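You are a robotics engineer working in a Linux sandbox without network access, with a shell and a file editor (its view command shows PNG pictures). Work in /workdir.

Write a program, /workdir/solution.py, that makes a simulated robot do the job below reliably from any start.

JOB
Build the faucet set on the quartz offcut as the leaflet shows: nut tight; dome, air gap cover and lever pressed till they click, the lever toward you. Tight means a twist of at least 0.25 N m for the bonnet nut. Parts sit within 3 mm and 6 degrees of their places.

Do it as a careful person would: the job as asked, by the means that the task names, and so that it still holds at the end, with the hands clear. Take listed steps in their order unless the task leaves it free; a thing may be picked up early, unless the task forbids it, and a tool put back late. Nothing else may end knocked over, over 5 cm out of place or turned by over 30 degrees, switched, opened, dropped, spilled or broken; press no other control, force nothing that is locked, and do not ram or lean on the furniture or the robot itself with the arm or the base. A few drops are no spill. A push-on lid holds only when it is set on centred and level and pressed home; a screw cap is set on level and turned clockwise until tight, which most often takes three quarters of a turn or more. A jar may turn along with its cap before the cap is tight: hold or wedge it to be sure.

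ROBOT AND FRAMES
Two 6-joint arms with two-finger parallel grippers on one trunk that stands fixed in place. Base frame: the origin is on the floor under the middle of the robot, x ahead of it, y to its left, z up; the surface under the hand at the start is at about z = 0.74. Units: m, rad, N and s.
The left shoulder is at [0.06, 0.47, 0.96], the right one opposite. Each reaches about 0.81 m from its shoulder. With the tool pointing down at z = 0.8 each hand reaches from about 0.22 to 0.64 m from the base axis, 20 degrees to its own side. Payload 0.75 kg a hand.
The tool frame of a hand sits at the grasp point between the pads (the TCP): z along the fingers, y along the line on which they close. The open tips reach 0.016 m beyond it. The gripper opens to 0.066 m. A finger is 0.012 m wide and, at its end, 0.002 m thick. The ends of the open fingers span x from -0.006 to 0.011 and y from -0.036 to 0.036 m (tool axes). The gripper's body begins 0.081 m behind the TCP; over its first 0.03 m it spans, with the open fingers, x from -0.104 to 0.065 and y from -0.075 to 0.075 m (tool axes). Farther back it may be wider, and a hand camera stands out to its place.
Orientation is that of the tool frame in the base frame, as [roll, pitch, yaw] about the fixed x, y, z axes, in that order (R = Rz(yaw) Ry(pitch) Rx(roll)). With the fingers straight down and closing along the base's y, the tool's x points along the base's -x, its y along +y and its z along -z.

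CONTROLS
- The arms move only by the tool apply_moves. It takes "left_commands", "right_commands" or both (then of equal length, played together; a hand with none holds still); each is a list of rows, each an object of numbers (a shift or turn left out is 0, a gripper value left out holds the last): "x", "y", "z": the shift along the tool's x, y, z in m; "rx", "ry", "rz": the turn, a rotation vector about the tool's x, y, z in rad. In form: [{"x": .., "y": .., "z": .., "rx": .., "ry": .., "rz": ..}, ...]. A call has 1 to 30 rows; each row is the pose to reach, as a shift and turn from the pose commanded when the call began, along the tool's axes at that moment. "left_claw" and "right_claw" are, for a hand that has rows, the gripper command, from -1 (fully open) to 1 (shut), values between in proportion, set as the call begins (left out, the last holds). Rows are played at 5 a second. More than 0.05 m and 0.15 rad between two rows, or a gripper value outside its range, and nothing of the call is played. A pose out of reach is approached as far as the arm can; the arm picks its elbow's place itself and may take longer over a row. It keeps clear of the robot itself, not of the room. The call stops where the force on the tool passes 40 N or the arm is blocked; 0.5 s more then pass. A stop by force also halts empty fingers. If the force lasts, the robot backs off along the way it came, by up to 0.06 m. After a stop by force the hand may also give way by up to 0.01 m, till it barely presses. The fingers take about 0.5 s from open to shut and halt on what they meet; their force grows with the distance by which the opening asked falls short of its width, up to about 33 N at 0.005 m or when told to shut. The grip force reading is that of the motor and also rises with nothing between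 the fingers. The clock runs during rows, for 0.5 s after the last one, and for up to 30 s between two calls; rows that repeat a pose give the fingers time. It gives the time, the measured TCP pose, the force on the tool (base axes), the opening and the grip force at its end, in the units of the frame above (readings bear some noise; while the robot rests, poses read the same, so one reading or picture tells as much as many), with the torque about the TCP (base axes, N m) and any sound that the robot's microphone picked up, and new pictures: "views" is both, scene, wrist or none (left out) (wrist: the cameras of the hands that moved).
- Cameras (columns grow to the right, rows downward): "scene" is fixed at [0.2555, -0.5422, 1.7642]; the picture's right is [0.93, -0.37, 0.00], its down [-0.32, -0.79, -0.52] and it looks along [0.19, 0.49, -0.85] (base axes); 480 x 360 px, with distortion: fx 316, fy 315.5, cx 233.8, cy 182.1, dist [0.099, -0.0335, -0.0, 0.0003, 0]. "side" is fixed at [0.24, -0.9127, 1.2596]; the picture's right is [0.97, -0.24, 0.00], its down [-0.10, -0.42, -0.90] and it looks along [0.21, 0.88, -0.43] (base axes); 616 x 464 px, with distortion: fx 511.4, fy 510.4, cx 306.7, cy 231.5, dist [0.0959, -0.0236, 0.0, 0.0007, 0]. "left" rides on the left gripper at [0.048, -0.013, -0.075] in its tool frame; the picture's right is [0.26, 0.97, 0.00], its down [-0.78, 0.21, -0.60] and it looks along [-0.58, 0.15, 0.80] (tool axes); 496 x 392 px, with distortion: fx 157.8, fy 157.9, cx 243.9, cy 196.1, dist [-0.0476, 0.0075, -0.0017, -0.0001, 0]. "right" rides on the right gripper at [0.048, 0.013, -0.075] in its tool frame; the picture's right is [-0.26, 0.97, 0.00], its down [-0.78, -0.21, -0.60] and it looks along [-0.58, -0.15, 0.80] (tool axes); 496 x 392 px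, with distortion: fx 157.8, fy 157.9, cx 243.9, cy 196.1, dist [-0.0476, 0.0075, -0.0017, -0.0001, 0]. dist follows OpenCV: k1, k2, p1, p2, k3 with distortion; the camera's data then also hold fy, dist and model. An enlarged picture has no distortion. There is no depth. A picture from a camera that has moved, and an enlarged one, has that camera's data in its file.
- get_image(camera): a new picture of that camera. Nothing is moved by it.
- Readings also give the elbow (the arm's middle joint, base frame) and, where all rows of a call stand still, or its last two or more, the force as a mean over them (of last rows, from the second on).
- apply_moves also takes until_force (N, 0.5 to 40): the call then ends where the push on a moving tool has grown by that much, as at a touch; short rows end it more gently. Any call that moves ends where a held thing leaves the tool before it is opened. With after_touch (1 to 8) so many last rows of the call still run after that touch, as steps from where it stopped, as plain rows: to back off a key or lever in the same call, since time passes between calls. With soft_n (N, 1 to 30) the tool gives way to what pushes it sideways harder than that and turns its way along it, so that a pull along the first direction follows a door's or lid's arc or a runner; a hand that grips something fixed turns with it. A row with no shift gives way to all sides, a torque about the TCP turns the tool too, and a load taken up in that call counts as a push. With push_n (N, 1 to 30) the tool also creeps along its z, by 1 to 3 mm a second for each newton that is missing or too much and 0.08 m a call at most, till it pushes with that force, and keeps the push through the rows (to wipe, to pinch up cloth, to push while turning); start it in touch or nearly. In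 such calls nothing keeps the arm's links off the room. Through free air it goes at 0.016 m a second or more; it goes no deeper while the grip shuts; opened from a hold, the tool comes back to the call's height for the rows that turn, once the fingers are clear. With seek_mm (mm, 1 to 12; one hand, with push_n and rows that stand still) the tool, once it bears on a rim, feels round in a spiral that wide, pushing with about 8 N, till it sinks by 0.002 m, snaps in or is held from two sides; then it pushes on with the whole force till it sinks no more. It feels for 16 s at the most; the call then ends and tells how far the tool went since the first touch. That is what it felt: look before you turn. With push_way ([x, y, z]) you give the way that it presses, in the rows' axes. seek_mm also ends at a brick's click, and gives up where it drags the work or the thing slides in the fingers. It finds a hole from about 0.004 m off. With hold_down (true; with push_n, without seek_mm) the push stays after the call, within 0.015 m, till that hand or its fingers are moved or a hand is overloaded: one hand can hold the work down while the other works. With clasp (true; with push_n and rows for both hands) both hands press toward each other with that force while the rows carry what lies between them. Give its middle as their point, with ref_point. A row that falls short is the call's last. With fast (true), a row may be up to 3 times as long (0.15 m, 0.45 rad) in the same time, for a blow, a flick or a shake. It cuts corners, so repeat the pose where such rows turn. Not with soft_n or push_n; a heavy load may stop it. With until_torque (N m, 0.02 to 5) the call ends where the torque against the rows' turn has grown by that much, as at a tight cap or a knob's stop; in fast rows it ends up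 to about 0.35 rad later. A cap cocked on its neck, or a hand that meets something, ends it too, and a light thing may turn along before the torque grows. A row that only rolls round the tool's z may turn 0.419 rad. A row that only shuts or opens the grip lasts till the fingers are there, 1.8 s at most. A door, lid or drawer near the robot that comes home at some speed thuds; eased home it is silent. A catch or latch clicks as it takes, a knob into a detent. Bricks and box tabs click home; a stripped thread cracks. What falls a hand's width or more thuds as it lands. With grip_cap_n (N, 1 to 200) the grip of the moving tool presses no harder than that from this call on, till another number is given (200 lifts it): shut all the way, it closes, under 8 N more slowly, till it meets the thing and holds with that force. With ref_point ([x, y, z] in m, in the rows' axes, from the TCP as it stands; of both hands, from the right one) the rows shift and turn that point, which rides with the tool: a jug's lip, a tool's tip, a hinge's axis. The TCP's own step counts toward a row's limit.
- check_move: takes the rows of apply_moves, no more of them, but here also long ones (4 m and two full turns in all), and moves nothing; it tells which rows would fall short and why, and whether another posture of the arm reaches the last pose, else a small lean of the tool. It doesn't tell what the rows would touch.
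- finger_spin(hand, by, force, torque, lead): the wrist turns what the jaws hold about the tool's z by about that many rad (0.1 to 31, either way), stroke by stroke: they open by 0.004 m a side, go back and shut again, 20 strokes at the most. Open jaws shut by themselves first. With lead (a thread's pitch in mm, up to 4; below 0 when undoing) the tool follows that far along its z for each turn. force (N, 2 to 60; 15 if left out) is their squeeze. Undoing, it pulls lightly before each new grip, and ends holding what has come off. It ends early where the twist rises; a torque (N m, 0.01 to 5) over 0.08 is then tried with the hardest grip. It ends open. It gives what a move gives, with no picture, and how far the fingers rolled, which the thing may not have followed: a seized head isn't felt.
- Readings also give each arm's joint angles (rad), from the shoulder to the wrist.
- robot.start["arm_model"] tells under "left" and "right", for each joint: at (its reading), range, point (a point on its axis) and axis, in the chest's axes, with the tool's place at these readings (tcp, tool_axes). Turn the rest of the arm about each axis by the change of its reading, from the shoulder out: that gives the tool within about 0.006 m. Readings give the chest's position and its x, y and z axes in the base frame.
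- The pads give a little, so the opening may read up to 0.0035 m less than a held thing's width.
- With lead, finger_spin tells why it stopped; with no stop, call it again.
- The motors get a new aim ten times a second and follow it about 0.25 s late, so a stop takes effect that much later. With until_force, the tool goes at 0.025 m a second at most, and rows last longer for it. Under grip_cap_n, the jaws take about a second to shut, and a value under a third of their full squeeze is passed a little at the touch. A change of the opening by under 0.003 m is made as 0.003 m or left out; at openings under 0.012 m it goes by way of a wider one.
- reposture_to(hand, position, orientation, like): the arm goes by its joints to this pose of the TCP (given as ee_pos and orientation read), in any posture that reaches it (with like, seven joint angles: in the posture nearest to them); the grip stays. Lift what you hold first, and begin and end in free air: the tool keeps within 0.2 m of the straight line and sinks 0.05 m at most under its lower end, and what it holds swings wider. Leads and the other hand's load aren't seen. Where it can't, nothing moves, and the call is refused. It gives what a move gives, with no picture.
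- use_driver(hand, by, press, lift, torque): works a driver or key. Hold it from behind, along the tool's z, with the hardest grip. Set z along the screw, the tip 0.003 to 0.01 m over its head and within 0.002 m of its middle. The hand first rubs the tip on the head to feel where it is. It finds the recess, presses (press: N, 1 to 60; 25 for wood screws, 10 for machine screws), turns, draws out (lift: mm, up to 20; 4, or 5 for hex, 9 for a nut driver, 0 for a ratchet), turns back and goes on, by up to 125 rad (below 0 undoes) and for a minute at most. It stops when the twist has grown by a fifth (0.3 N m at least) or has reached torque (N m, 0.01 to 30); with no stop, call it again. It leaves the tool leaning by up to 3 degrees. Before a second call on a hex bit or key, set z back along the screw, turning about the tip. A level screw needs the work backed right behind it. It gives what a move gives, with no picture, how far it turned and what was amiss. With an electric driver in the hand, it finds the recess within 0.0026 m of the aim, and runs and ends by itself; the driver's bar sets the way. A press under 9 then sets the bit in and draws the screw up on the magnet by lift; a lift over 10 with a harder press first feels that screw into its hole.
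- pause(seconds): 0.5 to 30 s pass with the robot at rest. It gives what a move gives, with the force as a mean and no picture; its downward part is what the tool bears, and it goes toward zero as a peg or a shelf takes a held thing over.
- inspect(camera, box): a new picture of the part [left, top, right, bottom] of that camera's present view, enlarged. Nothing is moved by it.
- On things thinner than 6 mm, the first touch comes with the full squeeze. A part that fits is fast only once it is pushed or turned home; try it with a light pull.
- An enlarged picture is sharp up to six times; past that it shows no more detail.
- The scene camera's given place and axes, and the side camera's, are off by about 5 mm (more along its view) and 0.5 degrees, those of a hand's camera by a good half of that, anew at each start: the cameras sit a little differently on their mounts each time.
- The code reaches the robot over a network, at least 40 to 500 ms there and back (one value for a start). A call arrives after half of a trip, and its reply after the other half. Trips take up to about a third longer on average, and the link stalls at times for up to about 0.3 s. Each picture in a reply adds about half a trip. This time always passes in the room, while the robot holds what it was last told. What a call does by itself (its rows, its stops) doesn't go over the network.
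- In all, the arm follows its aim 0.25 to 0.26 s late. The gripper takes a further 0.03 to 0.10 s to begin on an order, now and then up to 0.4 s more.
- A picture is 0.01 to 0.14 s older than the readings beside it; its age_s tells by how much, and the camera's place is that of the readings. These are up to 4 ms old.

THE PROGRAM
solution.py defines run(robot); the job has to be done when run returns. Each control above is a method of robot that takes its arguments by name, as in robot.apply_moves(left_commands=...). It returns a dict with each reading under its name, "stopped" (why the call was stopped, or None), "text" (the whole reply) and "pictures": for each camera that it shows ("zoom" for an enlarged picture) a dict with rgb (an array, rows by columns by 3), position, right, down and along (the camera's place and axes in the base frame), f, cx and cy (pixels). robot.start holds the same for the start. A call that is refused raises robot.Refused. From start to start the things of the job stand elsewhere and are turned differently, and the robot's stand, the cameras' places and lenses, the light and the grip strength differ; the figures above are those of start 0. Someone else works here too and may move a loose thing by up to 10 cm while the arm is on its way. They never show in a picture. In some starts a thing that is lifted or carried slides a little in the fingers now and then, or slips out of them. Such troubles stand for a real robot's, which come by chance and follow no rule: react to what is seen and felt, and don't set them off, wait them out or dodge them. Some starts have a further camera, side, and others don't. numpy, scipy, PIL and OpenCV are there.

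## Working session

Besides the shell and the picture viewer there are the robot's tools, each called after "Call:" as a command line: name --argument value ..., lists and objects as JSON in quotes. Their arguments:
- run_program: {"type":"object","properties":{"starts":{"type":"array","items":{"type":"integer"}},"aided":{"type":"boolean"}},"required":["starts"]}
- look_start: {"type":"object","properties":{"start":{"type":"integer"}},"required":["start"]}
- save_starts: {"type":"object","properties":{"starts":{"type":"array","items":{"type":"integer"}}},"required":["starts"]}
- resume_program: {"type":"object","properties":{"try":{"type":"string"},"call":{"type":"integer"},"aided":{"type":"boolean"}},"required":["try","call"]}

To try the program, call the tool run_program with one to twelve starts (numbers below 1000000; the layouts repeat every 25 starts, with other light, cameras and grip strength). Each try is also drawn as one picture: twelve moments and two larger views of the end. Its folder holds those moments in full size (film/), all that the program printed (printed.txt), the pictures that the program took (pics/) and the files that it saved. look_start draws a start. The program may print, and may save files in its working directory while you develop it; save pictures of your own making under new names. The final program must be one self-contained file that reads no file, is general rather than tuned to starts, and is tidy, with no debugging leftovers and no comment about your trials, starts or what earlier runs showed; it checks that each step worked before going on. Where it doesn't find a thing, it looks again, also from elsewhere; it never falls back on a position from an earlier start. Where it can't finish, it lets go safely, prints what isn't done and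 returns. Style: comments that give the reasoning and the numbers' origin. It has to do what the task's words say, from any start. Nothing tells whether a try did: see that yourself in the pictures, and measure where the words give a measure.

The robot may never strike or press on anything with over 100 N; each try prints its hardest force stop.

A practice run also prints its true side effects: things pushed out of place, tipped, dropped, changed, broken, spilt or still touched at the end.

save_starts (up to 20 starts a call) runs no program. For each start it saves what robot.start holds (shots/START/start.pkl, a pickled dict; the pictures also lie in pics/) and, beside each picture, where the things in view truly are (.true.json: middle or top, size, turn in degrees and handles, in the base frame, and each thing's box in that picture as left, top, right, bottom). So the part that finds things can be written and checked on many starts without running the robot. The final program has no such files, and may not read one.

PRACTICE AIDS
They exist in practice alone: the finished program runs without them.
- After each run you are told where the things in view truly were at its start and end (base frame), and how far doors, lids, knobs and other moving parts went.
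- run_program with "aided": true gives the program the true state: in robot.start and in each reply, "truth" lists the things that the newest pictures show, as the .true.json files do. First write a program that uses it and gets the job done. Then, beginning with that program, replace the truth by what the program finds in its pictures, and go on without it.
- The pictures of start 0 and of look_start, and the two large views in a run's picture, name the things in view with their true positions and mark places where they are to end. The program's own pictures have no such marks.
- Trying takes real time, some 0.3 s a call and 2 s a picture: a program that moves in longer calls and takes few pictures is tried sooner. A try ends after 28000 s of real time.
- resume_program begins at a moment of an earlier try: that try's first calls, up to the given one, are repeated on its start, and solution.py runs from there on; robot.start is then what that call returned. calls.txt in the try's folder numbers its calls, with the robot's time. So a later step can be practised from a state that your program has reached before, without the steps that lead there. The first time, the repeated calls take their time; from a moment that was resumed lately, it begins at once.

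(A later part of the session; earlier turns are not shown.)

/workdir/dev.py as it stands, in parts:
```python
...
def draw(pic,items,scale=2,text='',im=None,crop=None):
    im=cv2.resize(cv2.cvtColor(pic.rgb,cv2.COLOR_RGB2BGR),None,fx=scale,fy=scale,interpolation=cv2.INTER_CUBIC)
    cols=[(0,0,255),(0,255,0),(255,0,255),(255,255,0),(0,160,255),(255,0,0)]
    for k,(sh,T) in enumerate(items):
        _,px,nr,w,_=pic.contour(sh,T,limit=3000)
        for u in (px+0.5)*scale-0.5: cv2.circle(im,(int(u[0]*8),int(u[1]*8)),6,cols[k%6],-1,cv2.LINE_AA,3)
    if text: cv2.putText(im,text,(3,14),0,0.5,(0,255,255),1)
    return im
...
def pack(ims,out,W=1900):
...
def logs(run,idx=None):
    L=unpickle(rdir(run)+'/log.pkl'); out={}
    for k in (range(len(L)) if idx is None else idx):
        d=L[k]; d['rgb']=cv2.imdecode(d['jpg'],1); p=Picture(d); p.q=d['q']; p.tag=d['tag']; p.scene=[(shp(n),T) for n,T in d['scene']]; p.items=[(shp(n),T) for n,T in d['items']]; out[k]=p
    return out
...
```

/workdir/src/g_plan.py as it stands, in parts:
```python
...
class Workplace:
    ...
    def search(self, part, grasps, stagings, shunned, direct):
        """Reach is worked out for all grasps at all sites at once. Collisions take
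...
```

```bash
cd /workdir; cat > t31.py <<'EOF'
from dev import *
import re
# list the pump pictures of batch 025
for r in sorted(glob.glob('runs/025_*')):
    for l in open(r+'/notes.txt'):
        if re.search(r'(sight|mounted) (soap pump)',l) and int(l[1:].split(']')[0])<850: print(r[-3:],l.strip()[:130])
EOF
python t31.py | head -90; grep -n "def nozzle_turned" -A22 src/f_search.py; grep -n "def likeness" -A25 src/f_search.py; grep -n "class Assembly" -A22 src/b_shapes.py
```

```text
225 [829] #269 sight soap pump ev=8.49 like=1.23 off=[  0.7  -0.6  -1.6  22.8 -34.4 -11.3]
225 [831] #270 sight soap pump ev=9.47 like=1.27 off=[ -0.1  -0.2   2.2 -19.4  -6.6  -3.9]
227 [775] #255 sight soap pump ev=6.89 like=1.18 off=[ -0.3   1.2  -3.4 -11.5  -8.6   3.8]
227 [777] #256 sight soap pump ev=8.31 like=1.21 off=[ -0.1  -0.2   0.1 -23.1  25.4   0.7]
227 [813] #264 mounted soap pump ev=5.79 T=[  0.9  -0.1 -30.6  -0.   -1.7  84.6]
227 [813] #265 mounted soap pump ev=5.79 T=[  0.9  -0.1 -30.6  -0.   -1.7  84.6]
227 [815] #266 sight soap pump ev=3.12 like=1.12 off=[  1.3   4.8  -1.5  53.6  -4.9 -19.3]
227 [817] #267 sight soap pump ev=5.34 like=1.18 off=[  0.5  -1.2   0.5 -11.7  -7.7  11.5]
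227 [838] #270 mounted soap pump ev=6.13 T=[  0.   -0.9 -32.   -1.1   0.8  -4.6]
227 [838] #271 mounted soap pump ev=6.13 T=[  0.   -0.9 -32.   -1.1   0.8  -4.6]
227 [840] #272 sight soap pump ev=4.11 like=1.13 off=[  3.2  -1.   -0.1   0.1 -56.6  17.1]
227 [842] #273 sight soap pump ev=5.77 like=1.09 off=[  2.    1.1  -0.2  12.9 -18.7   7. ]
232 [781] #268 sight soap pump ev=5.94 like=1.09 off=[ 0.4 -0.1 -2.2 23.1  1.4  1.8]
232 [783] #269 sight soap pump ev=8.32 like=1.16 off=[ -0.4  -0.2   1.1  -7.5 -19.   -3.6]
232 [804] #274 sight soap pump ev=7.32 like=1.09 off=[-1.1  0.5 -2.7 19.4 -9.1 22.5]
232 [806] #275 sight soap pump ev=8.54 like=1.20 off=[ 0.6 -0.4  1.4  5.6 15.6 -5.1]
232 [834] #283 mounted soap pump ev=6.80 T=[  0.3   2.1 -33.    1.9  -1.3 104.8]
232 [834] #284 mounted soap pump ev=6.80 T=[  0.3   2.1 -33.    1.9  -1.3 104.8]
232 [836] #285 sight soap pump ev=2.54 like=1.09 off=[-1.2  2.7  2.1 34.3  1.6 -1.6]
232 [838] #286 sight soap pump ev=3.97 like=1.10 off=[  0.7   1.4  -0.6  13.4  -9.8 -17.8]
233 [723] #257 sight soap pump ev=9.09 like=1.26 off=[-0.3 -0.3 -2.  -0.8 11.1 22.4]
233 [725] #258 sight soap pump ev=10.00 like=1.28 off=[ 0.5 -0.5  1.8 22.1 13.7  4.7]
233 [769] #271 sight soap pump ev=8.74 like=1.18 off=[  0.4  -0.9  -0.2   1.  -19.3  -9.6]
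233 [771] #272 sight soap pump ev=10.42 like=1.17 off=[-0.  -0.   0.6  1.4  6.9  4.3]
233 [792] #277 sight soap pump ev=6.62 like=1.13 off=[  1.5   0.7  -2.6 -11.4  39.6 -12.4]
233 [794] #278 sight soap pump ev=6.98 like=1.21 off=[ 0.2  0.   1.1  1.1 10.7 -2.5]
233 [821] #286 mounted soap pump ev=6.08 T=[  1.4   0.5 -31.3  -1.1  -1.2  95.1]
233 [821] #287 mounted soap pump ev=6.08 T=[  1.4   0.5 -31.3  -1.1  -1.2  95.1]
233 [823] #288 sight soap pump ev=2.16 like=1.11 off=[ -2.8  -2.1  -2.1 -46.1  35.5 -38.1]
233 [833] #295 mounted soap pump ev=5.93 T=[  0.8  -0.1 -32.   -1.2   0.1  94.9]
233 [833] #296 mounted soap pump ev=5.93 T=[  0.8  -0.1 -32.   -1.2   0.1  94.9]
233 [835] #297 sight soap pump ev=1.51 like=1.08 off=[ -3.8   1.7   2.3  30.7  40.5 -33.8]
233 [845] #304 mounted soap pump ev=6.26 T=[  1.3   0.4 -31.3  -1.1  -1.   95.4]
233 [845] #305 mounted soap pump ev=6.26 T=[  1.3   0.4 -31.3  -1.1  -1.   95.4]
233 [847] #306 sight soap pump ev=2.30 like=1.10 off=[ -2.9  -1.6  -1.3 -34.   35.9 -37.9]
234 [659] #230 sight soap pump ev=6.75 like=1.19 off=[ -0.6  -0.2  -2.4  -6.7 -12.8  -8.1]
234 [661] #231 sight soap pump ev=7.01 like=1.21 off=[-0.4 -0.1  0.9 31.8 -5.4  3.3]
234 [690] #239 mounted soap pump ev=7.52 T=[  0.6   1.8 -32.2   1.4  -1.3  95. ]
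234 [690] #240 mounted soap pump ev=7.52 T=[  0.6   1.8 -32.2   1.4  -1.3  95. ]
234 [692] #241 sight soap pump ev=5.11 like=1.21 off=[  -2.8   -7.8  -10.  -159.8   25.8  -20.3]
234 [694] #242 sight soap pump ev=7.53 like=1.26 off=[ -5.   -5.4  -4.3 -54.7  78.8 -38.2]
234 [714] #245 mounted soap pump ev=0.95 T=[  0.1   0.2 -45.2  -2.2  -3.4   0.8]
234 [714] #246 mounted soap pump ev=0.95 T=[  0.1   0.2 -45.2  -2.2  -3.4   0.8]
237 [769] #251 sight soap pump ev=7.30 like=1.10 off=[-1.8  1.4 -2.8 -4.1  0.7 30.8]
237 [771] #252 sight soap pump ev=9.05 like=1.16 off=[ 0.5  0.8  0.5 14.3 -5.2 -5.2]
237 [803] #260 mounted soap pump ev=6.14 T=[  0.9   0.2 -30.5  -0.6  -1.9 115.4]
237 [803] #261 mounted soap pump ev=6.14 T=[  0.9   0.2 -30.5  -0.6  -1.9 115.4]
237 [806] #262 sight soap pump ev=3.73 like=1.21 off=[ -3.2   3.7  -1.1  34.1  55.8 -14.9]
237 [808] #263 sight soap pump ev=4.06 like=1.16 off=[-0.3  1.6 -0.5 18.1 -9.4 52.9]
237 [823] #266 mounted soap pump ev=6.61 T=[ -0.3  -0.7 -30.9  -0.9  -0.2  -3.2]
237 [823] #267 mounted soap pump ev=6.61 T=[ -0.3  -0.7 -30.9  -0.9  -0.2  -3.2]
237 [848] #280 mounted soap pump ev=6.95 T=[ -0.9   0.3 -31.9   0.4   1.1  -4.2]
237 [848] #281 mounted soap pump ev=6.95 T=[ -0.9   0.3 -31.9   0.4   1.1  -4.2]
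239 [693] #223 sight soap pump ev=8.01 like=1.23 off=[ -0.3   0.   -2.9 -55.4 -11.6  -3.4]
239 [695] #224 sight soap pump ev=9.52 like=1.23 off=[ 0.1 -0.2  0.8 16.3 -8.6  8.7]
239 [718] #229 sight soap pump ev=7.32 like=1.12 off=[-0.8  0.4 -2.6  5.3 11.  13.7]
239 [720] #230 sight soap pump ev=8.16 like=1.21 off=[  0.2  -0.1   1.1   8.  -32.   -1.7]
239 [751] #238 mounted soap pump ev=5.41 T=[  0.7   1.5 -31.1   1.1  -1.  102.9]
239 [751] #239 mounted soap pump ev=5.41 T=[  0.7   1.5 -31.1   1.1  -1.  102.9]
239 [753] #240 sight soap pump ev=2.75 like=1.11 off=[  1.9   1.   -0.3  24.2 -33.1 -21.9]
239 [755] #241 sight soap pump ev=3.84 like=1.13 off=[-1.   2.4  0.2 24.5  8.9 27.2]
239 [771] #244 mounted soap pump ev=5.54 T=[  0.9  -0.4 -31.2  -0.6  -0.9  -2.1]
239 [771] #245 mounted soap pump ev=5.54 T=[  0.9  -0.4 -31.2  -0.6  -0.9  -2.1]
239 [795] #258 mounted soap pump ev=5.62 T=[  0.3  -0.4 -31.8  -1.1  -0.1  -1.6]
239 [795] #259 mounted soap pump ev=5.62 T=[  0.3  -0.4 -31.8  -1.1  -0.1  -1.6]
244 [756] #249 sight soap pump ev=7.66 like=1.07 off=[-0.   1.8 -3.2 39.6 -2.5 74. ]
244 [758] #250 sight soap pump ev=8.93 like=1.12 off=[ 0.3 -0.3 -0.1 40.7 24.6 -3. ]
244 [798] #263 sight soap pump ev=6.53 like=1.13 off=[-0.  -1.5 -5.1  9.1 78.4 -9.4]
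244 [800] #264 sight soap pump ev=7.19 like=1.19 off=[ 0.2  0.2 -0.4 17.8 11.5 -3.9]
244 [828] #272 mounted soap pump ev=5.82 T=[  0.2   0.5 -30.7   0.4  -0.7  96.3]
244 [828] #273 mounted soap pump ev=5.82 T=[  0.2   0.5 -30.7   0.4  -0.7  96.3]
244 [830] #274 sight soap pump ev=1.60 like=1.00 off=[  6.1  -6.8   2.2  53.3 -55.8  18.5]
244 [840] #281 mounted soap pump ev=5.72 T=[  0.3   1.2 -31.6   0.8  -1.   97.1]
244 [840] #282 mounted soap pump ev=5.72 T=[  0.3   1.2 -31.6   0.8  -1.   97.1]
244 [842] #283 sight soap pump ev=1.50 like=1.04 off=[ -1.3   5.6  -0.5  55.3   5.  -11.4]
246 [680] #233 sight soap pump ev=9.03 like=1.18 off=[ -0.1  -0.2  -3.4  96.9 -35.9   1.2]
246 [682] #234 sight soap pump ev=8.46 like=1.28 off=[  0.6   0.3   1.3 -12.9  14.3   3. ]
246 [711] #242 mounted soap pump ev=4.90 T=[ -0.5  -0.4 -31.6  -0.    0.5  91.6]
246 [711] #243 mounted soap pump ev=4.90 T=[ -0.5  -0.4 -31.6  -0.    0.5  91.6]
246 [713] #244 sight soap pump ev=5.24 like=1.15 off=[  2.9   3.8   3.2  91.5 -60.7  51.9]
246 [715] #245 sight soap pump ev=4.62 like=1.18 off=[ -0.9   1.2  -5.4 -33.2  42.8   1. ]
246 [728] #248 mounted soap pump ev=4.91 T=[ -0.7   0.1 -31.4  -0.5   0.1  -2.1]
246 [728] #249 mounted soap pump ev=4.91 T=[ -0.7   0.1 -31.4  -0.5   0.1  -2.1]
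246 [752] #262 mounted soap pump ev=5.07 T=[  0.7   0.6 -31.5   0.3  -1.2  -2.9]
246 [752] #263 mounted soap pump ev=5.07 T=[  0.7   0.6 -31.5   0.3  -1.2  -2.9]
248 [711] #233 sight soap pump ev=6.97 like=1.10 off=[  1.1   0.9  -0.9 -45.2   4.6   4. ]
248 [713] #234 sight soap pump ev=6.76 like=1.08 off=[ -0.4  -0.9  -0.7 -17.2  28.8 -13.1]
248 [734] #239 sight soap pump ev=7.54 like=1.15 off=[-0.6 -0.2 -1.4 39.8 93.3 19.5]
248 [736] #240 sight soap pump ev=8.61 like=1.23 off=[ 0.2 -0.   1.5  5.9 -2.7 -5.9]
248 [772] #250 mounted soap pump ev=5.52 T=[ -0.2   1.1 -30.9   1.   -1.2  98.9]
147:def nozzle_turned(pictures, T):
148-    """The upright pump's pose T, turned to where its nozzle shows.
149-
150-    The thin chrome tube has hardly any outline, but its reflections run along
151-    it as stripes. So each way is scored by the share of the pictures' slopes
152-    that stay the same along it: 1 or more for the nozzle, under 0.7 elsewhere.
153-    """
154-    turns = np.arange(-180, 180, 0.5) * DEG
155-    lines = apply(T, np.linspace((-16, 0, 83.8), (-57, 0, 82.1), 30) * MM @ spin(Z, turns).swapaxes(1, 2))
156-    score = np.zeros(len(turns))
157-    for picture in pictures:
158-        aside = unit(np.cross(lines[:, -1:] - lines[:, :1], lines - picture.eye))
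159-        pixels = picture.project(lines[:, :, None] + np.linspace(-3, 3, 9)[:, None] * MM * aside[:, :, None])
160-        seen = unhidden(picture.eye, lines.reshape(-1, 3), picture.scene).reshape(len(turns), -1, 1) & picture.inside(pixels)
161-        dx, dy = (sample(slope[..., 0], pixels) * SLOPE_UNIT * seen for slope in picture.slopes)
162-        along = unit(pixels[:, -1:] - pixels[:, :1])
163-        across = dx * along[..., 1] - dy * along[..., 0]
164-        score += (across.mean(1) ** 2).mean(1) / ((dx ** 2 + dy ** 2).mean((1, 2)) + 0.01 ** 2)
165-    return T @ pose(R=spin(Z, turns[score.argmax()])) if score.max() > 0.7 else T
166-
167-
168-def recognise(pictures, shapes, guesses=()):
169-    """Yields (shape, pose) for those of the shapes that are found. The surest
97:def likeness(pictures, shape, T):
98-    """How well pictures bear out a pose, edges and colours counting for 1 each.
99-    A mere corner of a part in view isn't believed."""
100-    support, count = np.array([picture.support(shape, T) for picture in pictures]).T
101-    area, agreed = sum(picture.colouring(shape, T).sum(1) for picture in pictures)
102-    return support @ count / (count.sum() + 20) + agreed / (area + 30 * MM * MM)
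103-
104-
105-def alike(shape, A, B):
106-    """Whether two poses are about the same."""
107-    axes = [0, 2] if shape in (SPOUT, LEVER, PUMP) else [2]
108-    return norm(apply(A, shape.middle) - apply(B, shape.middle)) < 12 * MM and norm((A - B)[:3, axes].T).max() < 0.3
109-
110-
111-def rested(shape, T):
112-    """T set exactly upright or level where a flat top leaves it no other way
113-    to be, and how far the pose may then be doubted."""
114-    points = apply(T, shape.hull)
115-    levels = floor(points[points[:, 2] < points[:, 2].min() + 6 * MM])
116-    tilt = np.arccos(np.clip(T[2, 2], -1, 1))
117-    exact = np.round(tilt / (np.pi / 2)) * np.pi / 2
118-    middle = apply(T, shape.middle)
119-    for place in RING_PEGS * MM:
120-        if shape in RINGS and tilt < 25 * DEG and norm((middle - place)[:2]) < 8 * MM:
121-            return pose(np.r_[middle[:2], place[2]]), doubt([0.003, 0.003, 0.0007], 0.015)
122-    if shape in (SPOUT, PUMP) or np.ptp(levels) > 0 or abs(tilt - exact) > 14 * DEG or (shape is LEVER and exact):
156:class Assembly:
157-    """The slab's shape with parts mounted on it, to be fitted as one. The parts
158-    lend only their round cores, which look the same however they are turned."""
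159-
160-    def __init__(self, slab, parts):
161-        self.members = [(slab, IDENTITY)] + parts
162-        self.edges = np.vstack([slab.edges] + [transformed(shape.edges[norm(shape.edges[:, :2]) < 0.03], T) for shape, T in parts])
163-
164-    def hit(self, T, origin, rays):
165-        return np.min([shape.hit(T @ U, origin, rays) for shape, U in self.members], 0)
166-
167-
168-def gap(hulls, T, points, limit=0.04):
169-    """About how far the nearest point lies outside convex solids at the pose T."""
170-    local = apply(inverse(T), points)
171-    corners = np.vstack([hull.corners for hull in hulls])
172-    for k in range(3):
173-        local = local[(local[:, k] > corners[:, k].min() - limit) & (local[:, k] < corners[:, k].max() + limit)]
174-    for hull in hulls:
175-        near = local[norm(local - hull.middle) < hull.radius + limit]
176-        if len(near):
177-            limit = min(limit, (hull.planes[:, :3] @ near.T + hull.planes[:, 3:]).max(0).min())
178-    return limit
```

```bash
cd /workdir; cat > t32.py <<'EOF'
from dev import *
ims=[]
for run,idx in [('025_start244',[274]),('025_start233',[288]),('025_start237',[262,263]),('025_start239',[240,241])]:
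    for p in logs(run,idx).values(): ims.append(draw(p,p.items[1:2],1.3,run[-3:]+' '+p.tag))
pack(ims,'v/a.png',2020)
EOF
timeout 200 python t32.py; cat src/e_arm.py | sed -n 1,175p
```

```text
# ----------------------------------------------------------------------------
# An arm's kinematics, in a frame at its shoulder. The joints are waist,
# shoulder, elbow, forearm roll, wrist pitch and tool roll, with the right
# arm's signs for both arms.
# ----------------------------------------------------------------------------

# From robot.start["arm_model"]: the upper arm runs 0.3 m with a 0.06 m crank.
UPPER, CRANK, FOREARM, HAND = np.hypot(0.3, 0.06), np.arctan2(0.06, 0.3), 0.3, 0.1997
# Joint stiffness (N m a rad), from the lag and the force read in pressing on the table.
STIFFNESS = np.array([43.0, 265, 227, 78, 37, 10.4])
PARKED = np.array([0, -0.45, 1.95, 0, 1.5, 0])      # straight ahead, drawn in, fingers down


def links(q):
    """For joint angles (..., 6): the joints' points and axes, and the tool's pose."""
    waist = spin(Z, q[..., 0])
    fore = waist @ spin(Y, q[..., 1] + q[..., 2])
    rolled = fore @ spin(Z, q[..., 3])
    hand = rolled @ spin(Y, q[..., 4]) @ spin(Z, q[..., 5])
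    elbow = UPPER * (waist @ spin(Y, q[..., 1] + CRANK))[..., 2]
    wrist = elbow + FOREARM * fore[..., 2]
    points = [0 * elbow, 0 * elbow, elbow, wrist, wrist, wrist]
    axes = [waist[..., 2], waist[..., 1], waist[..., 1], fore[..., 2], rolled[..., 1], hand[..., 2]]
    return np.stack(points, -2), np.stack(axes, -2), pose(wrist + HAND * hand[..., 2], hand)


def angles(T):
    """Joint angles for tool poses (..., 4, 4), elbow up and wrist bent down."""
    wrist = T[..., :3, 3] - HAND * T[..., :3, 2]
    bend = np.arccos(np.clip((norm(wrist) ** 2 - UPPER ** 2 - FOREARM ** 2) / (2 * UPPER * FOREARM), -1, 1))
    lean = np.arctan2(norm(wrist[..., :2]), wrist[..., 2]) - np.arctan2(
        FOREARM * np.sin(bend), UPPER + FOREARM * np.cos(bend))
    M = (spin(Z, bearing(wrist)) @ spin(Y, lean + bend)).swapaxes(-1, -2) @ T[..., :3, :3]
    return np.stack([bearing(wrist), lean - CRANK, bend + CRANK, bearing(M[..., 2]),
                     np.arccos(np.clip(M[..., 2, 2], -1, 1)), np.arctan2(M[..., 2, 1], -M[..., 2, 0])], -1)


def pointing(azimuth, tilt, roll=0.0):
    """The tool's axes with the fingers leaning from straight down toward an azimuth."""
    return spin(Z, azimuth) @ spin(Y, np.pi - np.asarray(tilt)) @ spin(Z, roll)


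def leverage(q):
    """Each joint's torque (N m) from the arm's weight, taken as 0.8 kg at the
    elbow, at the wrist and in the middle of the hand."""
    points, axes, T = links(q)
    wrist = points[..., 3, :]
    torque = np.zeros(q.shape)
    for place, joints in (points[..., 2, :], 2), (wrist, 3), ((wrist + T[..., :3, 3]) / 2, 5):
        torque[..., :joints] += np.sum(axes * np.cross(place[..., None, :] - points, -7.85 * Z), -1)[..., :joints]
    return torque


def awkwardness(q):
    """A cost for postures: nothing in the easy range, endless out of bounds.

    The bounds keep 0.06 rad or more inside the joints' ranges, and away from the
    stretched elbow and the straight wrist, where the arm moves erratically.
    """
    low, easy_low = np.array([[-1.6, -1.2, 0.68, -2.6, 0.22, -2.95], [-1.4, -0.9, 1.05, -1.2, 0.55, -2.5]])
    high, easy_high = np.array([[1.6, 1.16, 2.75, 2.6, 2.09, 2.95], [1.4, 0.95, 2.4, 1.2, 1.85, 2.5]])
    excess = np.maximum(np.maximum((easy_low - q) / (easy_low - low), (q - easy_high) / (high - easy_high)), 0)
    return np.where(excess.max(-1) > 1, np.inf, (excess ** 2).sum(-1))


# ----------------------------------------------------------------------------
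# An arm. All poses outside this class are in the slab's frame.
# ----------------------------------------------------------------------------

class Arm:
    """One arm, moved by its joint angles.

    Two kinds of error are taken out here. The readings are off the truth by
    what `terms` holds, which is found from pictures of the slab and of the
    fingertips. And each joint lags behind its aim, by an amount that depends
    on the way it last moved.
    """

    # The terms: the shoulder's place and turn; offsets of the five joints after
    # the waist; sag of four joints (rad a N m); the camera's shift and turn on
    # its mount. Their spreads follow the task's figures for these errors.
    SPREAD = np.r_[0.1, 0.1, 0.01, 0.004, 0.004, 0.2, 0.008, 0.008, 0.045, 0.045, 0.045,
                   0.0005, 0.0012, 0.003, 0.005, [0.003] * 3, [0.005] * 3]

    def __init__(self, robot, side):
        self.robot, self.side = robot, side
        start = robot.start
        self.root = pose(np.add(start["chest position"], start["arm_model"][side]["point"][1]))
        self.lens, self.clicks = start["pictures"][side], 0
        self.take(start)
        self.mount = inverse(self.root @ self.read) @ Picture(self.lens).T
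        self.palm = palm(np.sign(self.mount[1, 3]))
        self.aim, self.spring, self.grip, self.aim_known = self.read, np.zeros(6), WIDEST, False
        self.sightings, self.tips = [], None
        self.assume(IDENTITY)

    def take(self, reply):
        self.reply = reply
        self.read = inverse(self.root) @ pose(
            reply[self.side + "_ee_pos"], Rotation.from_euler("xyz", reply[self.side + "_orientation"]).as_matrix())
        self.q, self.width = angles(self.read), reply[self.side + "_width"]
        self.clicks += "snap" in str(reply.get("heard"))

    @property
    def parked(self):
        return np.abs(self.q - PARKED).max() < 0.1

    # Calibration

    def assume(self, slab):
        """Starts the calibration from a rough pose of the slab in the base frame."""
        self.expected = np.r_[difference(inverse(slab) @ self.root, IDENTITY), np.zeros(15)]
        self.terms, self.sightings = self.expected, []
        self.covariance = np.diag(self.SPREAD ** 2)

    def reframe(self, slab):
        """Takes a new pose of the slab for the frame."""
        change = np.r_[difference(inverse(slab) @ self.base, IDENTITY) - self.terms[:6], np.zeros(15)]
        self.terms, self.expected = self.terms + change, self.expected + change

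    @property
    def base(self):
        return pose(self.terms[:3], rot(self.terms[3:6]))

    @staticmethod
    def slack(q, terms):
        """True joint angles less those read."""
        return np.r_[0, terms[6:11]] + np.r_[0, terms[11:15], 0] * leverage(q)

    def tool(self, q=None, terms=None):
        """Where the tool truly is at these readings."""
        q, terms = self.q if q is None else q, self.terms if terms is None else terms
        return pose(terms[:3], rot(terms[3:6])) @ links(q + self.slack(q, terms))[2]

    def seat(self, terms):
        """The camera in the tool's frame."""
        return moved(self.mount, terms[15:18], terms[18:])

    def camera(self, q=None):
        return self.tool(q) @ self.seat(self.terms)

    def joints(self, T):
        """The readings at which the tool truly is at T."""
        true = angles(inverse(self.base) @ T)
        return true - self.slack(true - self.slack(true, self.terms), self.terms)

    def learn(self, picture, T, information, tips=False):
        """Adds a fitted pose of the slab (or of the fingertips) and solves for the terms anew."""
        # What the terms leave unexplained: about 0.4 mm and 0.1 degrees at the camera.
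        lever = np.eye(6)
        lever[:3, 3:] = np.cross(np.eye(3), T[:3, 3] - picture.eye).T
        covariance = np.linalg.inv(information) + lever @ np.linalg.inv(doubt(0.4 * MM, 0.002)) @ lever.T
        sighting = picture.q, inverse(picture.T) @ T, np.linalg.cholesky(np.linalg.inv(covariance)).T
        if tips:
            self.tips = sighting
        else:
            self.sightings.append(sighting)

        def misfits(terms):
            rows = [self.tips[2] @ difference(self.seat(terms) @ self.tips[1], IDENTITY)]
            if self.sightings:
                q, seen, scale = map(np.array, zip(*self.sightings))
                slab = self.tool(q, terms) @ self.seat(terms) @ seen
                rows.extend((scale @ np.hstack([slab[:, :3, 3], rotvec(slab)])[..., None])[..., 0])
            return np.array(rows)

        prior = np.diag(self.SPREAD ** -2.0)
        for robust in False, False, True, True:
            misfit = misfits(self.terms)
            J = np.array([(misfits(self.terms + 1e-6 * e) - misfit).ravel() / 1e-6 for e in np.eye(21)]).T
            # A picture that was fitted wrongly loses its say.
            weight = np.repeat(1 / (1 + robust * (norm(misfit) / 4) ** 4), 6)
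            self.covariance = np.linalg.inv(prior + J.T @ (weight[:, None] * J))
```

View /workdir/v/a.png

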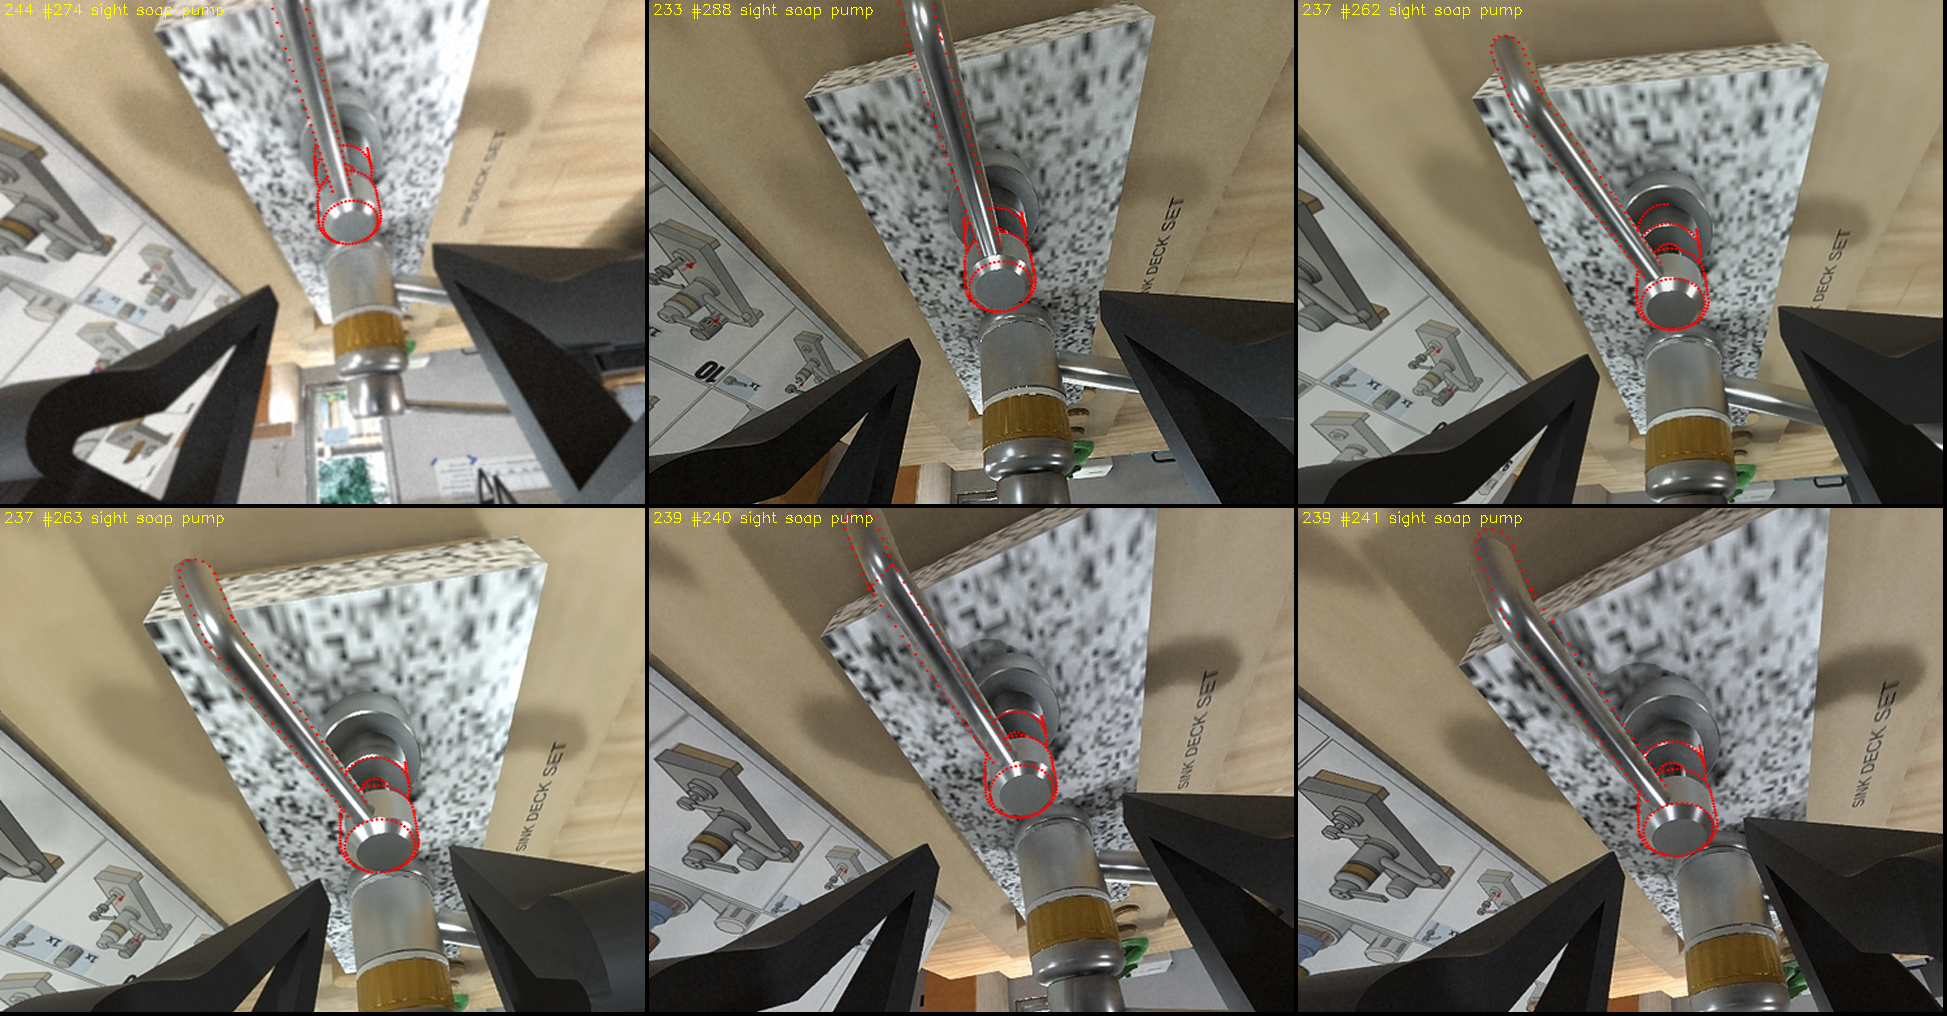

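```bash
cd /workdir; sed -n '1,96p;111,146p;168,222p' src/f_search.py
```

```text
# ----------------------------------------------------------------------------
# Finding parts: every way a part can rest is tried at every pixel of its
# colour, and the best tries are fitted and weighed against each other
# ----------------------------------------------------------------------------

Find = namedtuple("Find", "shape T views like evidence")
SAMPLES = 40
# Directions spread evenly over the sphere, some 16 degrees apart.
HEIGHTS = np.linspace(-1, 1, 162)
DIRECTIONS = spin(Z, 2.39996 * np.arange(162))[..., 0] * np.sqrt(1 - HEIGHTS ** 2)[:, None] + HEIGHTS[:, None] * Z


@lru_cache(maxsize=None)
def template(shape, direction):
    """Even samples of what shows from one of DIRECTIONS: of the edges (place,
    direction) and of the skin (place, normal, colour, whether it is chrome)."""
    def drawn(weights):
        return np.searchsorted(np.cumsum(weights), (np.arange(SAMPLES) + 0.5) / SAMPLES * weights.sum())

    way = DIRECTIONS[direction]
    camera = Camera(pose(shape.middle + 0.35 * way, rot(swing(Z, -way))), 1, (10, 10), (20, 20))
    *_, weights, edges = camera.contour(shape, IDENTITY, 150)
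    skin, _, facing = camera.surface(shape, IDENTITY)
    skin = skin[drawn(facing)]
    return np.column_stack([shape.edges[edges[drawn(weights)], :6], shape.skin[skin, :6], shape.colours[skin],
                            shape.chrome[skin]]).astype(np.float32)


@lru_cache(maxsize=None)
def stances(shape):
    """The turns in which a shape may rest, a few mm apart at its ends."""
    leaning = [rot(t * DEG * unit([-66, 0, 74])) for t in range(-60, 61, 30)]
    turns, step = {
        # On its stands or on the socket and the nozzle, either of which may be off the board; or on its side.
        SPOUT: ([rot(-t * DEG * Y) for t in (0, 14, 20)] + [rot(t * DEG * X) for t in (90, -90)], 3),
        LEVER: ([rot(t * DEG * X) for t in (0, 90, -90, 180)], 5),
        # Upright in its holder, on either side, or propped on the ends of its tube and nozzle.
        PUMP: ([np.eye(3)] + [rot(t * DEG * X) for t in (95, -95, 116, -116)] + [rot(-45 * DEG * Y) @ R for R in leaning], 7.5),
        CARTRIDGE: ([np.eye(3), rot(90 * DEG * Y)], 10),
        COVER: ([np.eye(3), rot(90 * DEG * Y)], 10),
    }.get(shape, ([np.eye(3), rot(21 * DEG * Y)], 30))      # flat, or across the board's edge
    R = np.concatenate([spin(Z, np.arange(0, 360, step) * DEG) @ turn for turn in turns])
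    if shape not in (SPOUT, LEVER, PUMP):
        R = R[np.unique(R[..., 2].round(3) + 0.0, axis=0, return_index=True)[1]]
    return R, (R[:, 2] @ shape.hull.T).min(1)


def dropped(shape, T):
    """T raised or lowered till the shape just touches the board or the table."""
    points = apply(T, shape.hull)
    return raised(T, (floor(points) - points[:, 2]).max())


def scan(picture, shapes, tile=40, margin=280):
    """Likely poses of the shapes in one picture: (score, shape, pose, picture, pixel)."""
    # Layers for the templates to be laid on: edges in 8 directions, the colours, and an empty one.
    layers = np.pad(np.vstack([picture.layers * picture.free, picture.colours]), ((0, 1), (margin, margin), (margin, margin)))
    strides = np.array([1, layers.shape[2], layers[0].size])
    stride = int(np.clip(2.6 * MM * picture.f / (picture.eye[2] - BOARD_TOP * MM), 2, 6))
    found = []
    for shape in shapes:
        R, lowest = stances(shape)
        colour, each = np.bincount(shape.colours).argmax(), np.arange(len(R))
        spots = np.argwhere(picture.colours[colour, ::stride, ::stride].T > 0.6) * stride
        spots = spots[np.all(np.abs(picture.at_height(spots, BOARD_TOP * MM)[:, :2] - [0.02, 0]) < [0.36, 0.62], 1)]
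        for corner in np.unique(spots // tile, axis=0):
            # Within a tile the view changes too little to matter.
            pixels = spots[np.all(spots // tile == corner, 1)]
            if len(pixels) < 4:
                continue
            middle = pixels.mean(0)
            ray = unit(picture.rays(middle))
            table = np.array([template(shape, k) for k in (-ray @ R @ DIRECTIONS.T).argmax(1)])
            edges, along, skin, normals = (table[..., k:k + 3] @ R.swapaxes(1, 2) for k in (0, 3, 6, 9))
            shown = ~((table[..., 13] > 0) & mirrors_wood(normals, ray))
            # The sample that is laid on the pixel: one of the right colour that faces the camera.
            anchors = skin[each, (shown * (table[..., 12] == colour) * (1 - normals @ ray + normals[..., 2])).argmax(1)]
            heights = anchors[:, 2] - lowest + floor(picture.at_height(middle, -0.04))
            origins = (picture.at_height(middle, heights) - anchors)[:, None]
            at = picture.project(origins + edges)
            turn = bearing(picture.project(origins + edges + 1e-3 * along) - at) / np.pi * 8 + 4
            layer = np.hstack([turn.round() % 8, np.where(shown, 8 + table[..., 12], len(layers) - 1)])
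            at = np.clip(np.hstack([at, picture.project(origins + skin)]) - middle, -margin, margin - 1)
            index = (np.dstack([at.round(), layer]) @ strides).astype(int)
            weights = np.repeat(np.column_stack([np.full(len(R), 2.5 / SAMPLES), 1 / (shown.sum(1) + 3)]), SAMPLES, 1)
            scores = np.array([(layers.take(index + k) * weights).sum(1) for k in (pixels + margin) @ strides[:2]]).T
            for k in np.argsort(-scores.max(1))[:4]:
                pixel = pixels[scores[k].argmax()]
                T = dropped(shape, pose(picture.at_height(pixel, heights[k]) - anchors[k], R[k]))
                T = pose(picture.at_height(pixel, T[2, 3] + anchors[k, 2]) - anchors[k], R[k])
                found.append((scores[k].max(), shape, T, picture, pixel))
    return found


def rested(shape, T):
    """T set exactly upright or level where a flat top leaves it no other way
    to be, and how far the pose may then be doubted."""
    points = apply(T, shape.hull)
    levels = floor(points[points[:, 2] < points[:, 2].min() + 6 * MM])
    tilt = np.arccos(np.clip(T[2, 2], -1, 1))
    exact = np.round(tilt / (np.pi / 2)) * np.pi / 2
    middle = apply(T, shape.middle)
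    for place in RING_PEGS * MM:
        if shape in RINGS and tilt < 25 * DEG and norm((middle - place)[:2]) < 8 * MM:
            return pose(np.r_[middle[:2], place[2]]), doubt([0.003, 0.003, 0.0007], 0.015)
    if shape in (SPOUT, PUMP) or np.ptp(levels) > 0 or abs(tilt - exact) > 14 * DEG or (shape is LEVER and exact):
        return T, doubt_about(pose(middle), T, [0.005, 0.005, 0.003], [0.06, 0.06, 0.1])
    T = orbit(T, middle, (exact - tilt) * unit(np.cross(Z, T[:3, 2])))
    bare = levels[0] - 12 * MM < points[:, 2].min() < levels[0] + 12 * MM and norm((STANDS.cloud - middle)[:, :2]).min() > 0.015
    T = dropped(shape, T) if bare else T
    turns = [0.015, 0.015, 0.1] if exact != np.pi / 2 else [0.015, 0.1, 0.1]
    frame = pose(middle, spin(Z, bearing(T[:3, 2]) + np.pi / 2))
    return T, doubt_about(frame, T, [0.005, 0.005, 0.001 if bare else 0.003], turns)


def key_shown(pictures, T):
    """How much of the cartridge's red key is in sight at the pose T, and how much of that is red (mm^2)."""
    return sum(picture.colouring(CARTRIDGE, T)[:, RED] for picture in pictures) / MM ** 2


def keyed(pictures, T):
    """The cartridge's pose T, turned about its axis to match the red key and the square stem."""
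    def merit(turn):
        U = T @ pose(R=spin(Z, turn))
        support = sum(picture.support(CARTRIDGE, U)[0] for picture in pictures)
        return key_shown(pictures, U) @ [-1, 2.5] + 100 * support - 0.1 * abs(turn)

    return T @ pose(R=spin(Z, max(np.arange(-180, 180, 10) * DEG, key=merit)))


def recognise(pictures, shapes, guesses=()):
    """Yields (shape, pose) for those of the shapes that are found. The surest
    goes first, and claims its pixels from the rest."""
    def judged(shape, T, views):
        return Find(shape, T, views, likeness(views, shape, T), sum(p.evidence(shape, T, np.zeros((1, 3)))[0] for p in views))

    def outdone(f):
        # A bit of a part, or of a larger one, may well look very much like the part.
        return any(g.shape is f.shape or norm(apply(f.T, f.shape.middle) - apply(g.T, g.shape.middle)) < g.shape.radius
                   for g in fitted if g.evidence > 1.8 * abs(f.evidence))

    shapes, tried, fitted = list(shapes), [], []
    guesses = list(guesses) + [(ring, pose(place * MM)) for ring in RINGS for place in RING_PEGS] + [(LEVER, pose(LEVER_PEG * MM))]
    tries = sorted((t for picture in pictures for t in scan(picture, set(shapes))), key=lambda t: -t[0])
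    tries = [(9, shape, T, None, (0, 0)) for shape, T in guesses] + tries
    while shapes:
        for score, shape, T, picture, (u, v) in tries:
            middle = pose(apply(T, shape.middle))
            views = [p for p in pictures if p.inside(p.project(middle[:3, 3]), -2 * p.f * shape.radius)]
            if (score > 0.6 and shape in shapes and views and (picture is None or picture.free[v, u])
                    and sum(f.shape is shape for f in fitted) < 6 + 2 * (shape in RINGS)
                    and not any(other is shape and alike(shape, T, U) for other, U in tried)):
                prior = doubt_about(middle, T, [0.01, 0.01, 0.005], [0.15, 0.15, 0.2])
                U = fit([picture], shape, T, prior, (4, 2.5, 1.5))[0] if picture else T
                U = fit(views, shape, U, prior, (6, 4, 2), T)[0]
                U = fit(views, shape, *rested(shape, U), (3, 2, 1.2))[0]
                tried += [(shape, T), (shape, U)]
                fitted.append(judged(shape, U, views))
        # Right fits have a likeness of 0.85 to 1.6, and nearly all wrong ones less than 0.8.
        fitted = [f for f in fitted if f.like > 0.8]
        if not fitted:
            return
        shape, T, views, like, evidence = max((f for f in fitted if not outdone(f)), key=lambda f: f.like + 0.15 * np.log(max(f.evidence, 1)))
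        if shape is CARTRIDGE:
            T = fit(views, shape, *rested(shape, keyed(views, T)), (3, 2, 1.2))[0]
        note("   found", shape=SHAPES[id(shape)], like=like, ev=evidence, next=[round(f.like, 2) for f in fitted if f.shape is shape and not alike(shape, T, f.T)], T=np.r_[apply(T, shape.middle) * 1000, np.arccos(T[2, 2]) / DEG, bearing(T[:3, 0]) / DEG])
        yield shape, T
        shapes.remove(shape)
        for picture in views:
            picture.claim([(shape, T)])
            picture.scene.append((shape, T))
        fitted = [judged(*f[:3]) if norm((f.T - T)[:3, 3]) < 0.25 else f for f in fitted
                  if f.shape in shapes and not alike(shape, T, f.T)]


def leaflet_place(pictures):
    """The leaflet's pose: where along the board its lower part shows no wood."""
    sheet = np.array([(190 + 0.56 * h, y, h - 67) for h in (10, 30, 50, 70) for y in range(-208, 209, 4)]) * MM
    shifts = np.arange(-300, 301, 2)[:, None] * MM * Y
    score = -norm(shifts)
    for picture in pictures:
        pixels = picture.project(sheet + shifts[:, None])
        u, v = np.moveaxis(np.clip(pixels, 0, picture.size - 1).astype(int), -1, 0)
        score = score + ((picture.colours[GREY, v, u] - 0.4) * (picture.free[v, u] & picture.inside(pixels))).sum(1)
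    return pose(shifts[score.argmax()])
```

```bash
cd /workdir; sed -n '176,303p' src/e_arm.py
```

```text
            self.terms = self.terms - self.covariance @ (J.T @ (weight * misfit.ravel())
                                                         + prior @ (self.terms - self.expected))

    # Moving

    @staticmethod
    def lag(q, way):
        """Aim less reading for joints that have just moved the given way (rad):
        friction and uncompensated weight, measured over moves in free air."""
        torque = leverage(q)
        half = np.array([0.003, 0.007, 0.010, 0.004, 0.0045, 0.007]) + np.abs(torque) * [0, 0.0005, 0, 0, 0, 0]
        return way * half - torque * [0, 0.0021, 0.002, 0, 0.003, 0]

    def synchronise(self):
        """Makes the commanded pose, from which all rows count, a known one."""
        aim, T = self.read, self.root @ self.read
        self.take(self.robot.reposture_to(hand=self.side, position=T[:3, 3].tolist(),
                                          orientation=Rotation.from_matrix(T[:3, :3]).as_euler("xyz").tolist()))
        self.aim, self.spring, self.aim_known = aim, np.zeros(6), True

    def play(self, aims, opening=None, may_stop=False, **options):
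        """Plays commanded tool poses as rows."""
        if opening is not None:
            self.grip = opening
            options[self.side + "_claw"] = float(np.clip(1 - 2 * opening / WIDEST, -1, 1))
        while len(aims):
            # A call takes 30 rows, and a rotation vector flips at half a turn.
            rows = inverse(self.aim) @ aims[:30]
            rows = rows[:max(1, np.cumprod(norm(rotvec(rows)) < 2.8).sum())]
            batch, aims = aims[:len(rows)], aims[len(rows):]
            options[self.side + "_commands"] = [dict(zip(("x", "y", "z", "rx", "ry", "rz"), row)) for row in
                                                np.hstack([rows[:, :3, 3], rotvec(rows)]).tolist()]
            self.take(self.robot.apply_moves(**options))
            self.aim = batch[-1]
            if self.reply["stopped"]:
                # The robot now aims at the pose in which it stopped, and may have sagged since.
                self.aim, self.spring, self.aim_known = self.read, np.zeros(6), False
                if may_stop:
                    return
                raise Trouble(self.reply["stopped"])

    def follow(self, corners, speed=0.2, force=(0, 0, 0), rest=0, friction=1, **options):
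        """Goes through the given readings, along straight lines in joint space.

        The joints are springs: aiming past a pose by just their deflections
        gives the tool a chosen force there (N) without tipping it.
        """
        q, aim = self.q, angles(self.aim)
        # More than twice the friction is a push on something, which isn't to build up.
        lag, path = np.clip(aim - q - self.spring, self.lag(q, -2), self.lag(q, 2)), []
        for corner in corners:
            step = corner - q
            way = np.sign(step)
            # A joint that already pulls harder than expected keeps its pull over
            # a small step; one that hardly has to move isn't reversed.
            gap = self.lag(corner, friction * way) - lag
            lag = lag + gap * np.clip(np.abs(step) / np.where(gap * way > 0, 0.0015, 0.04), 0, 1)
            self.spring = self.deflection(corner, force)
            goal = corner + lag + self.spring
            probe = links(np.linspace(aim, goal, 9))[2]
            turns = norm(rotvec(inverse(probe[:-1]) @ probe[1:]))
            # Five rows a second; a row may turn 0.15 rad.
            count = 8 * max(norm(np.diff(probe[:, :3, 3], axis=0)).max() * 5 / speed, turns.max() / min(0.13, speed))
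            path.extend(np.linspace(aim, goal, 1 + max(1, int(np.ceil(count))))[1:])
            q, aim = corner, goal
        self.play(links(np.array(path + [aim] * rest))[2], **options)

    def bear(self, q, force=(0, 0, 0), twist=(0, 0, 0), way=0):
        """Bears on what the tool touches at the readings q, with a force and a
        twist. Only joints that are given a way to move are pulled against their
        friction, which counts toward the 40 N stop."""
        self.spring = self.deflection(q, force, twist)
        aim, goal = angles(self.aim), q + self.lag(q, way) + self.spring
        rows = 2 + int(norm(difference(links(goal)[2], self.aim) * [1, 1, 1, 0.1, 0.1, 0.1]) / 0.012)
        self.play(links(np.vstack([np.linspace(aim, goal, rows)[1:], goal]))[2], may_stop=True)

    def deflection(self, q, force, twist=(0, 0, 0)):
        points, axes, T = links(q)
        return (np.cross(axes, apply(T, PAD) - points) @ (force @ self.base[:3, :3]) + axes @ (twist @ self.base[:3, :3])) / STIFFNESS

    def line(self, T):
        """Readings along the straight way from here to T, a centimetre or 6 degrees apart."""
        here = self.tool()
        way = difference(T, here)
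        steps = np.linspace(0, 1, 2 + int(max(norm(way[:3]) / 0.01, norm(way[3:]) / 0.1)))[1:, None]
        return self.joints(moved(here, steps * way[:3], steps * way[3:]))

    def settle(self, T, within):
        """Repeats a move till the tool is at T. Upright, twice the error is allowed;
        and as sticking joints scatter by about 1 mm, a little more after each try."""
        for allowed in within * np.linspace(1, 1.7, 8):
            if norm(difference(T, self.tool()) * [1, 1, 0.5, 0.05, 0.05, 0.05]) < allowed:
                return
            # Over so short a way, the joints show only this share of their friction.
            self.follow([self.joints(T)], speed=0.04, rest=1, friction=np.array([1, 0.7, 0.4, 0.5, 0.4, 0.6]))

    def set_grip(self, opening, rows=3, **options):
        self.play(np.array([self.aim] * rows), opening, **options)

    # Seeing

    def find_tips(self):
        """Ties the camera to the open fingertips."""
        picture = self.look(apply(self.tool(), [3 * MM, 0, 5 * MM]), 0.04)
        picture.T, picture.scene = self.mount, []
        T, information = fit([picture], TIPS, IDENTITY, doubt(3 * MM, 0.005), (16, 10, 6, 3, 1.5))
        note("tips", picture, [(TIPS, T)], support=picture.support(TIPS, T), off=difference(T, IDENTITY) * 1000)
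        self.learn(picture, T, information, tips=True)

    def look(self, point, radius):
        """An enlarged picture round a point, posed by the calibration."""
        x = apply(inverse(self.camera()), point)
        flat = x[:2] / max(x[2], 0.01)
        k1, k2 = self.lens["dist"][:2]
        square = min(flat @ flat, 4)
        size = np.array(self.lens["rgb"].shape[1::-1])
        middle = flat * (1 + k1 * square + k2 * square ** 2) * self.lens["f"] + [self.lens["cx"], self.lens["cy"]]
        # Past six times there is no more detail.
        half = size * np.clip(radius / norm(x) * (1 + square) ** 0.75 * self.lens["f"] / size[1], 1 / 12, 1 / 2)
        middle = np.clip(middle, half, size - half)
        box = np.r_[middle - half, middle + half].round().astype(int).tolist()
        picture = Picture(self.robot.inspect(camera=self.side, box=box)["pictures"]["zoom"])
        # The joints creep on at rest, so the picture's own place is the latest reading.
        self.read = pose((inverse(self.root) @ picture.T @ inverse(self.mount))[:3, 3], self.read[:3, :3])
        picture.q = self.q = angles(self.read)
        picture.T = self.camera()
        picture.scene = [(fingers(round(self.width / MM)), self.tool())]
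        return picture
```

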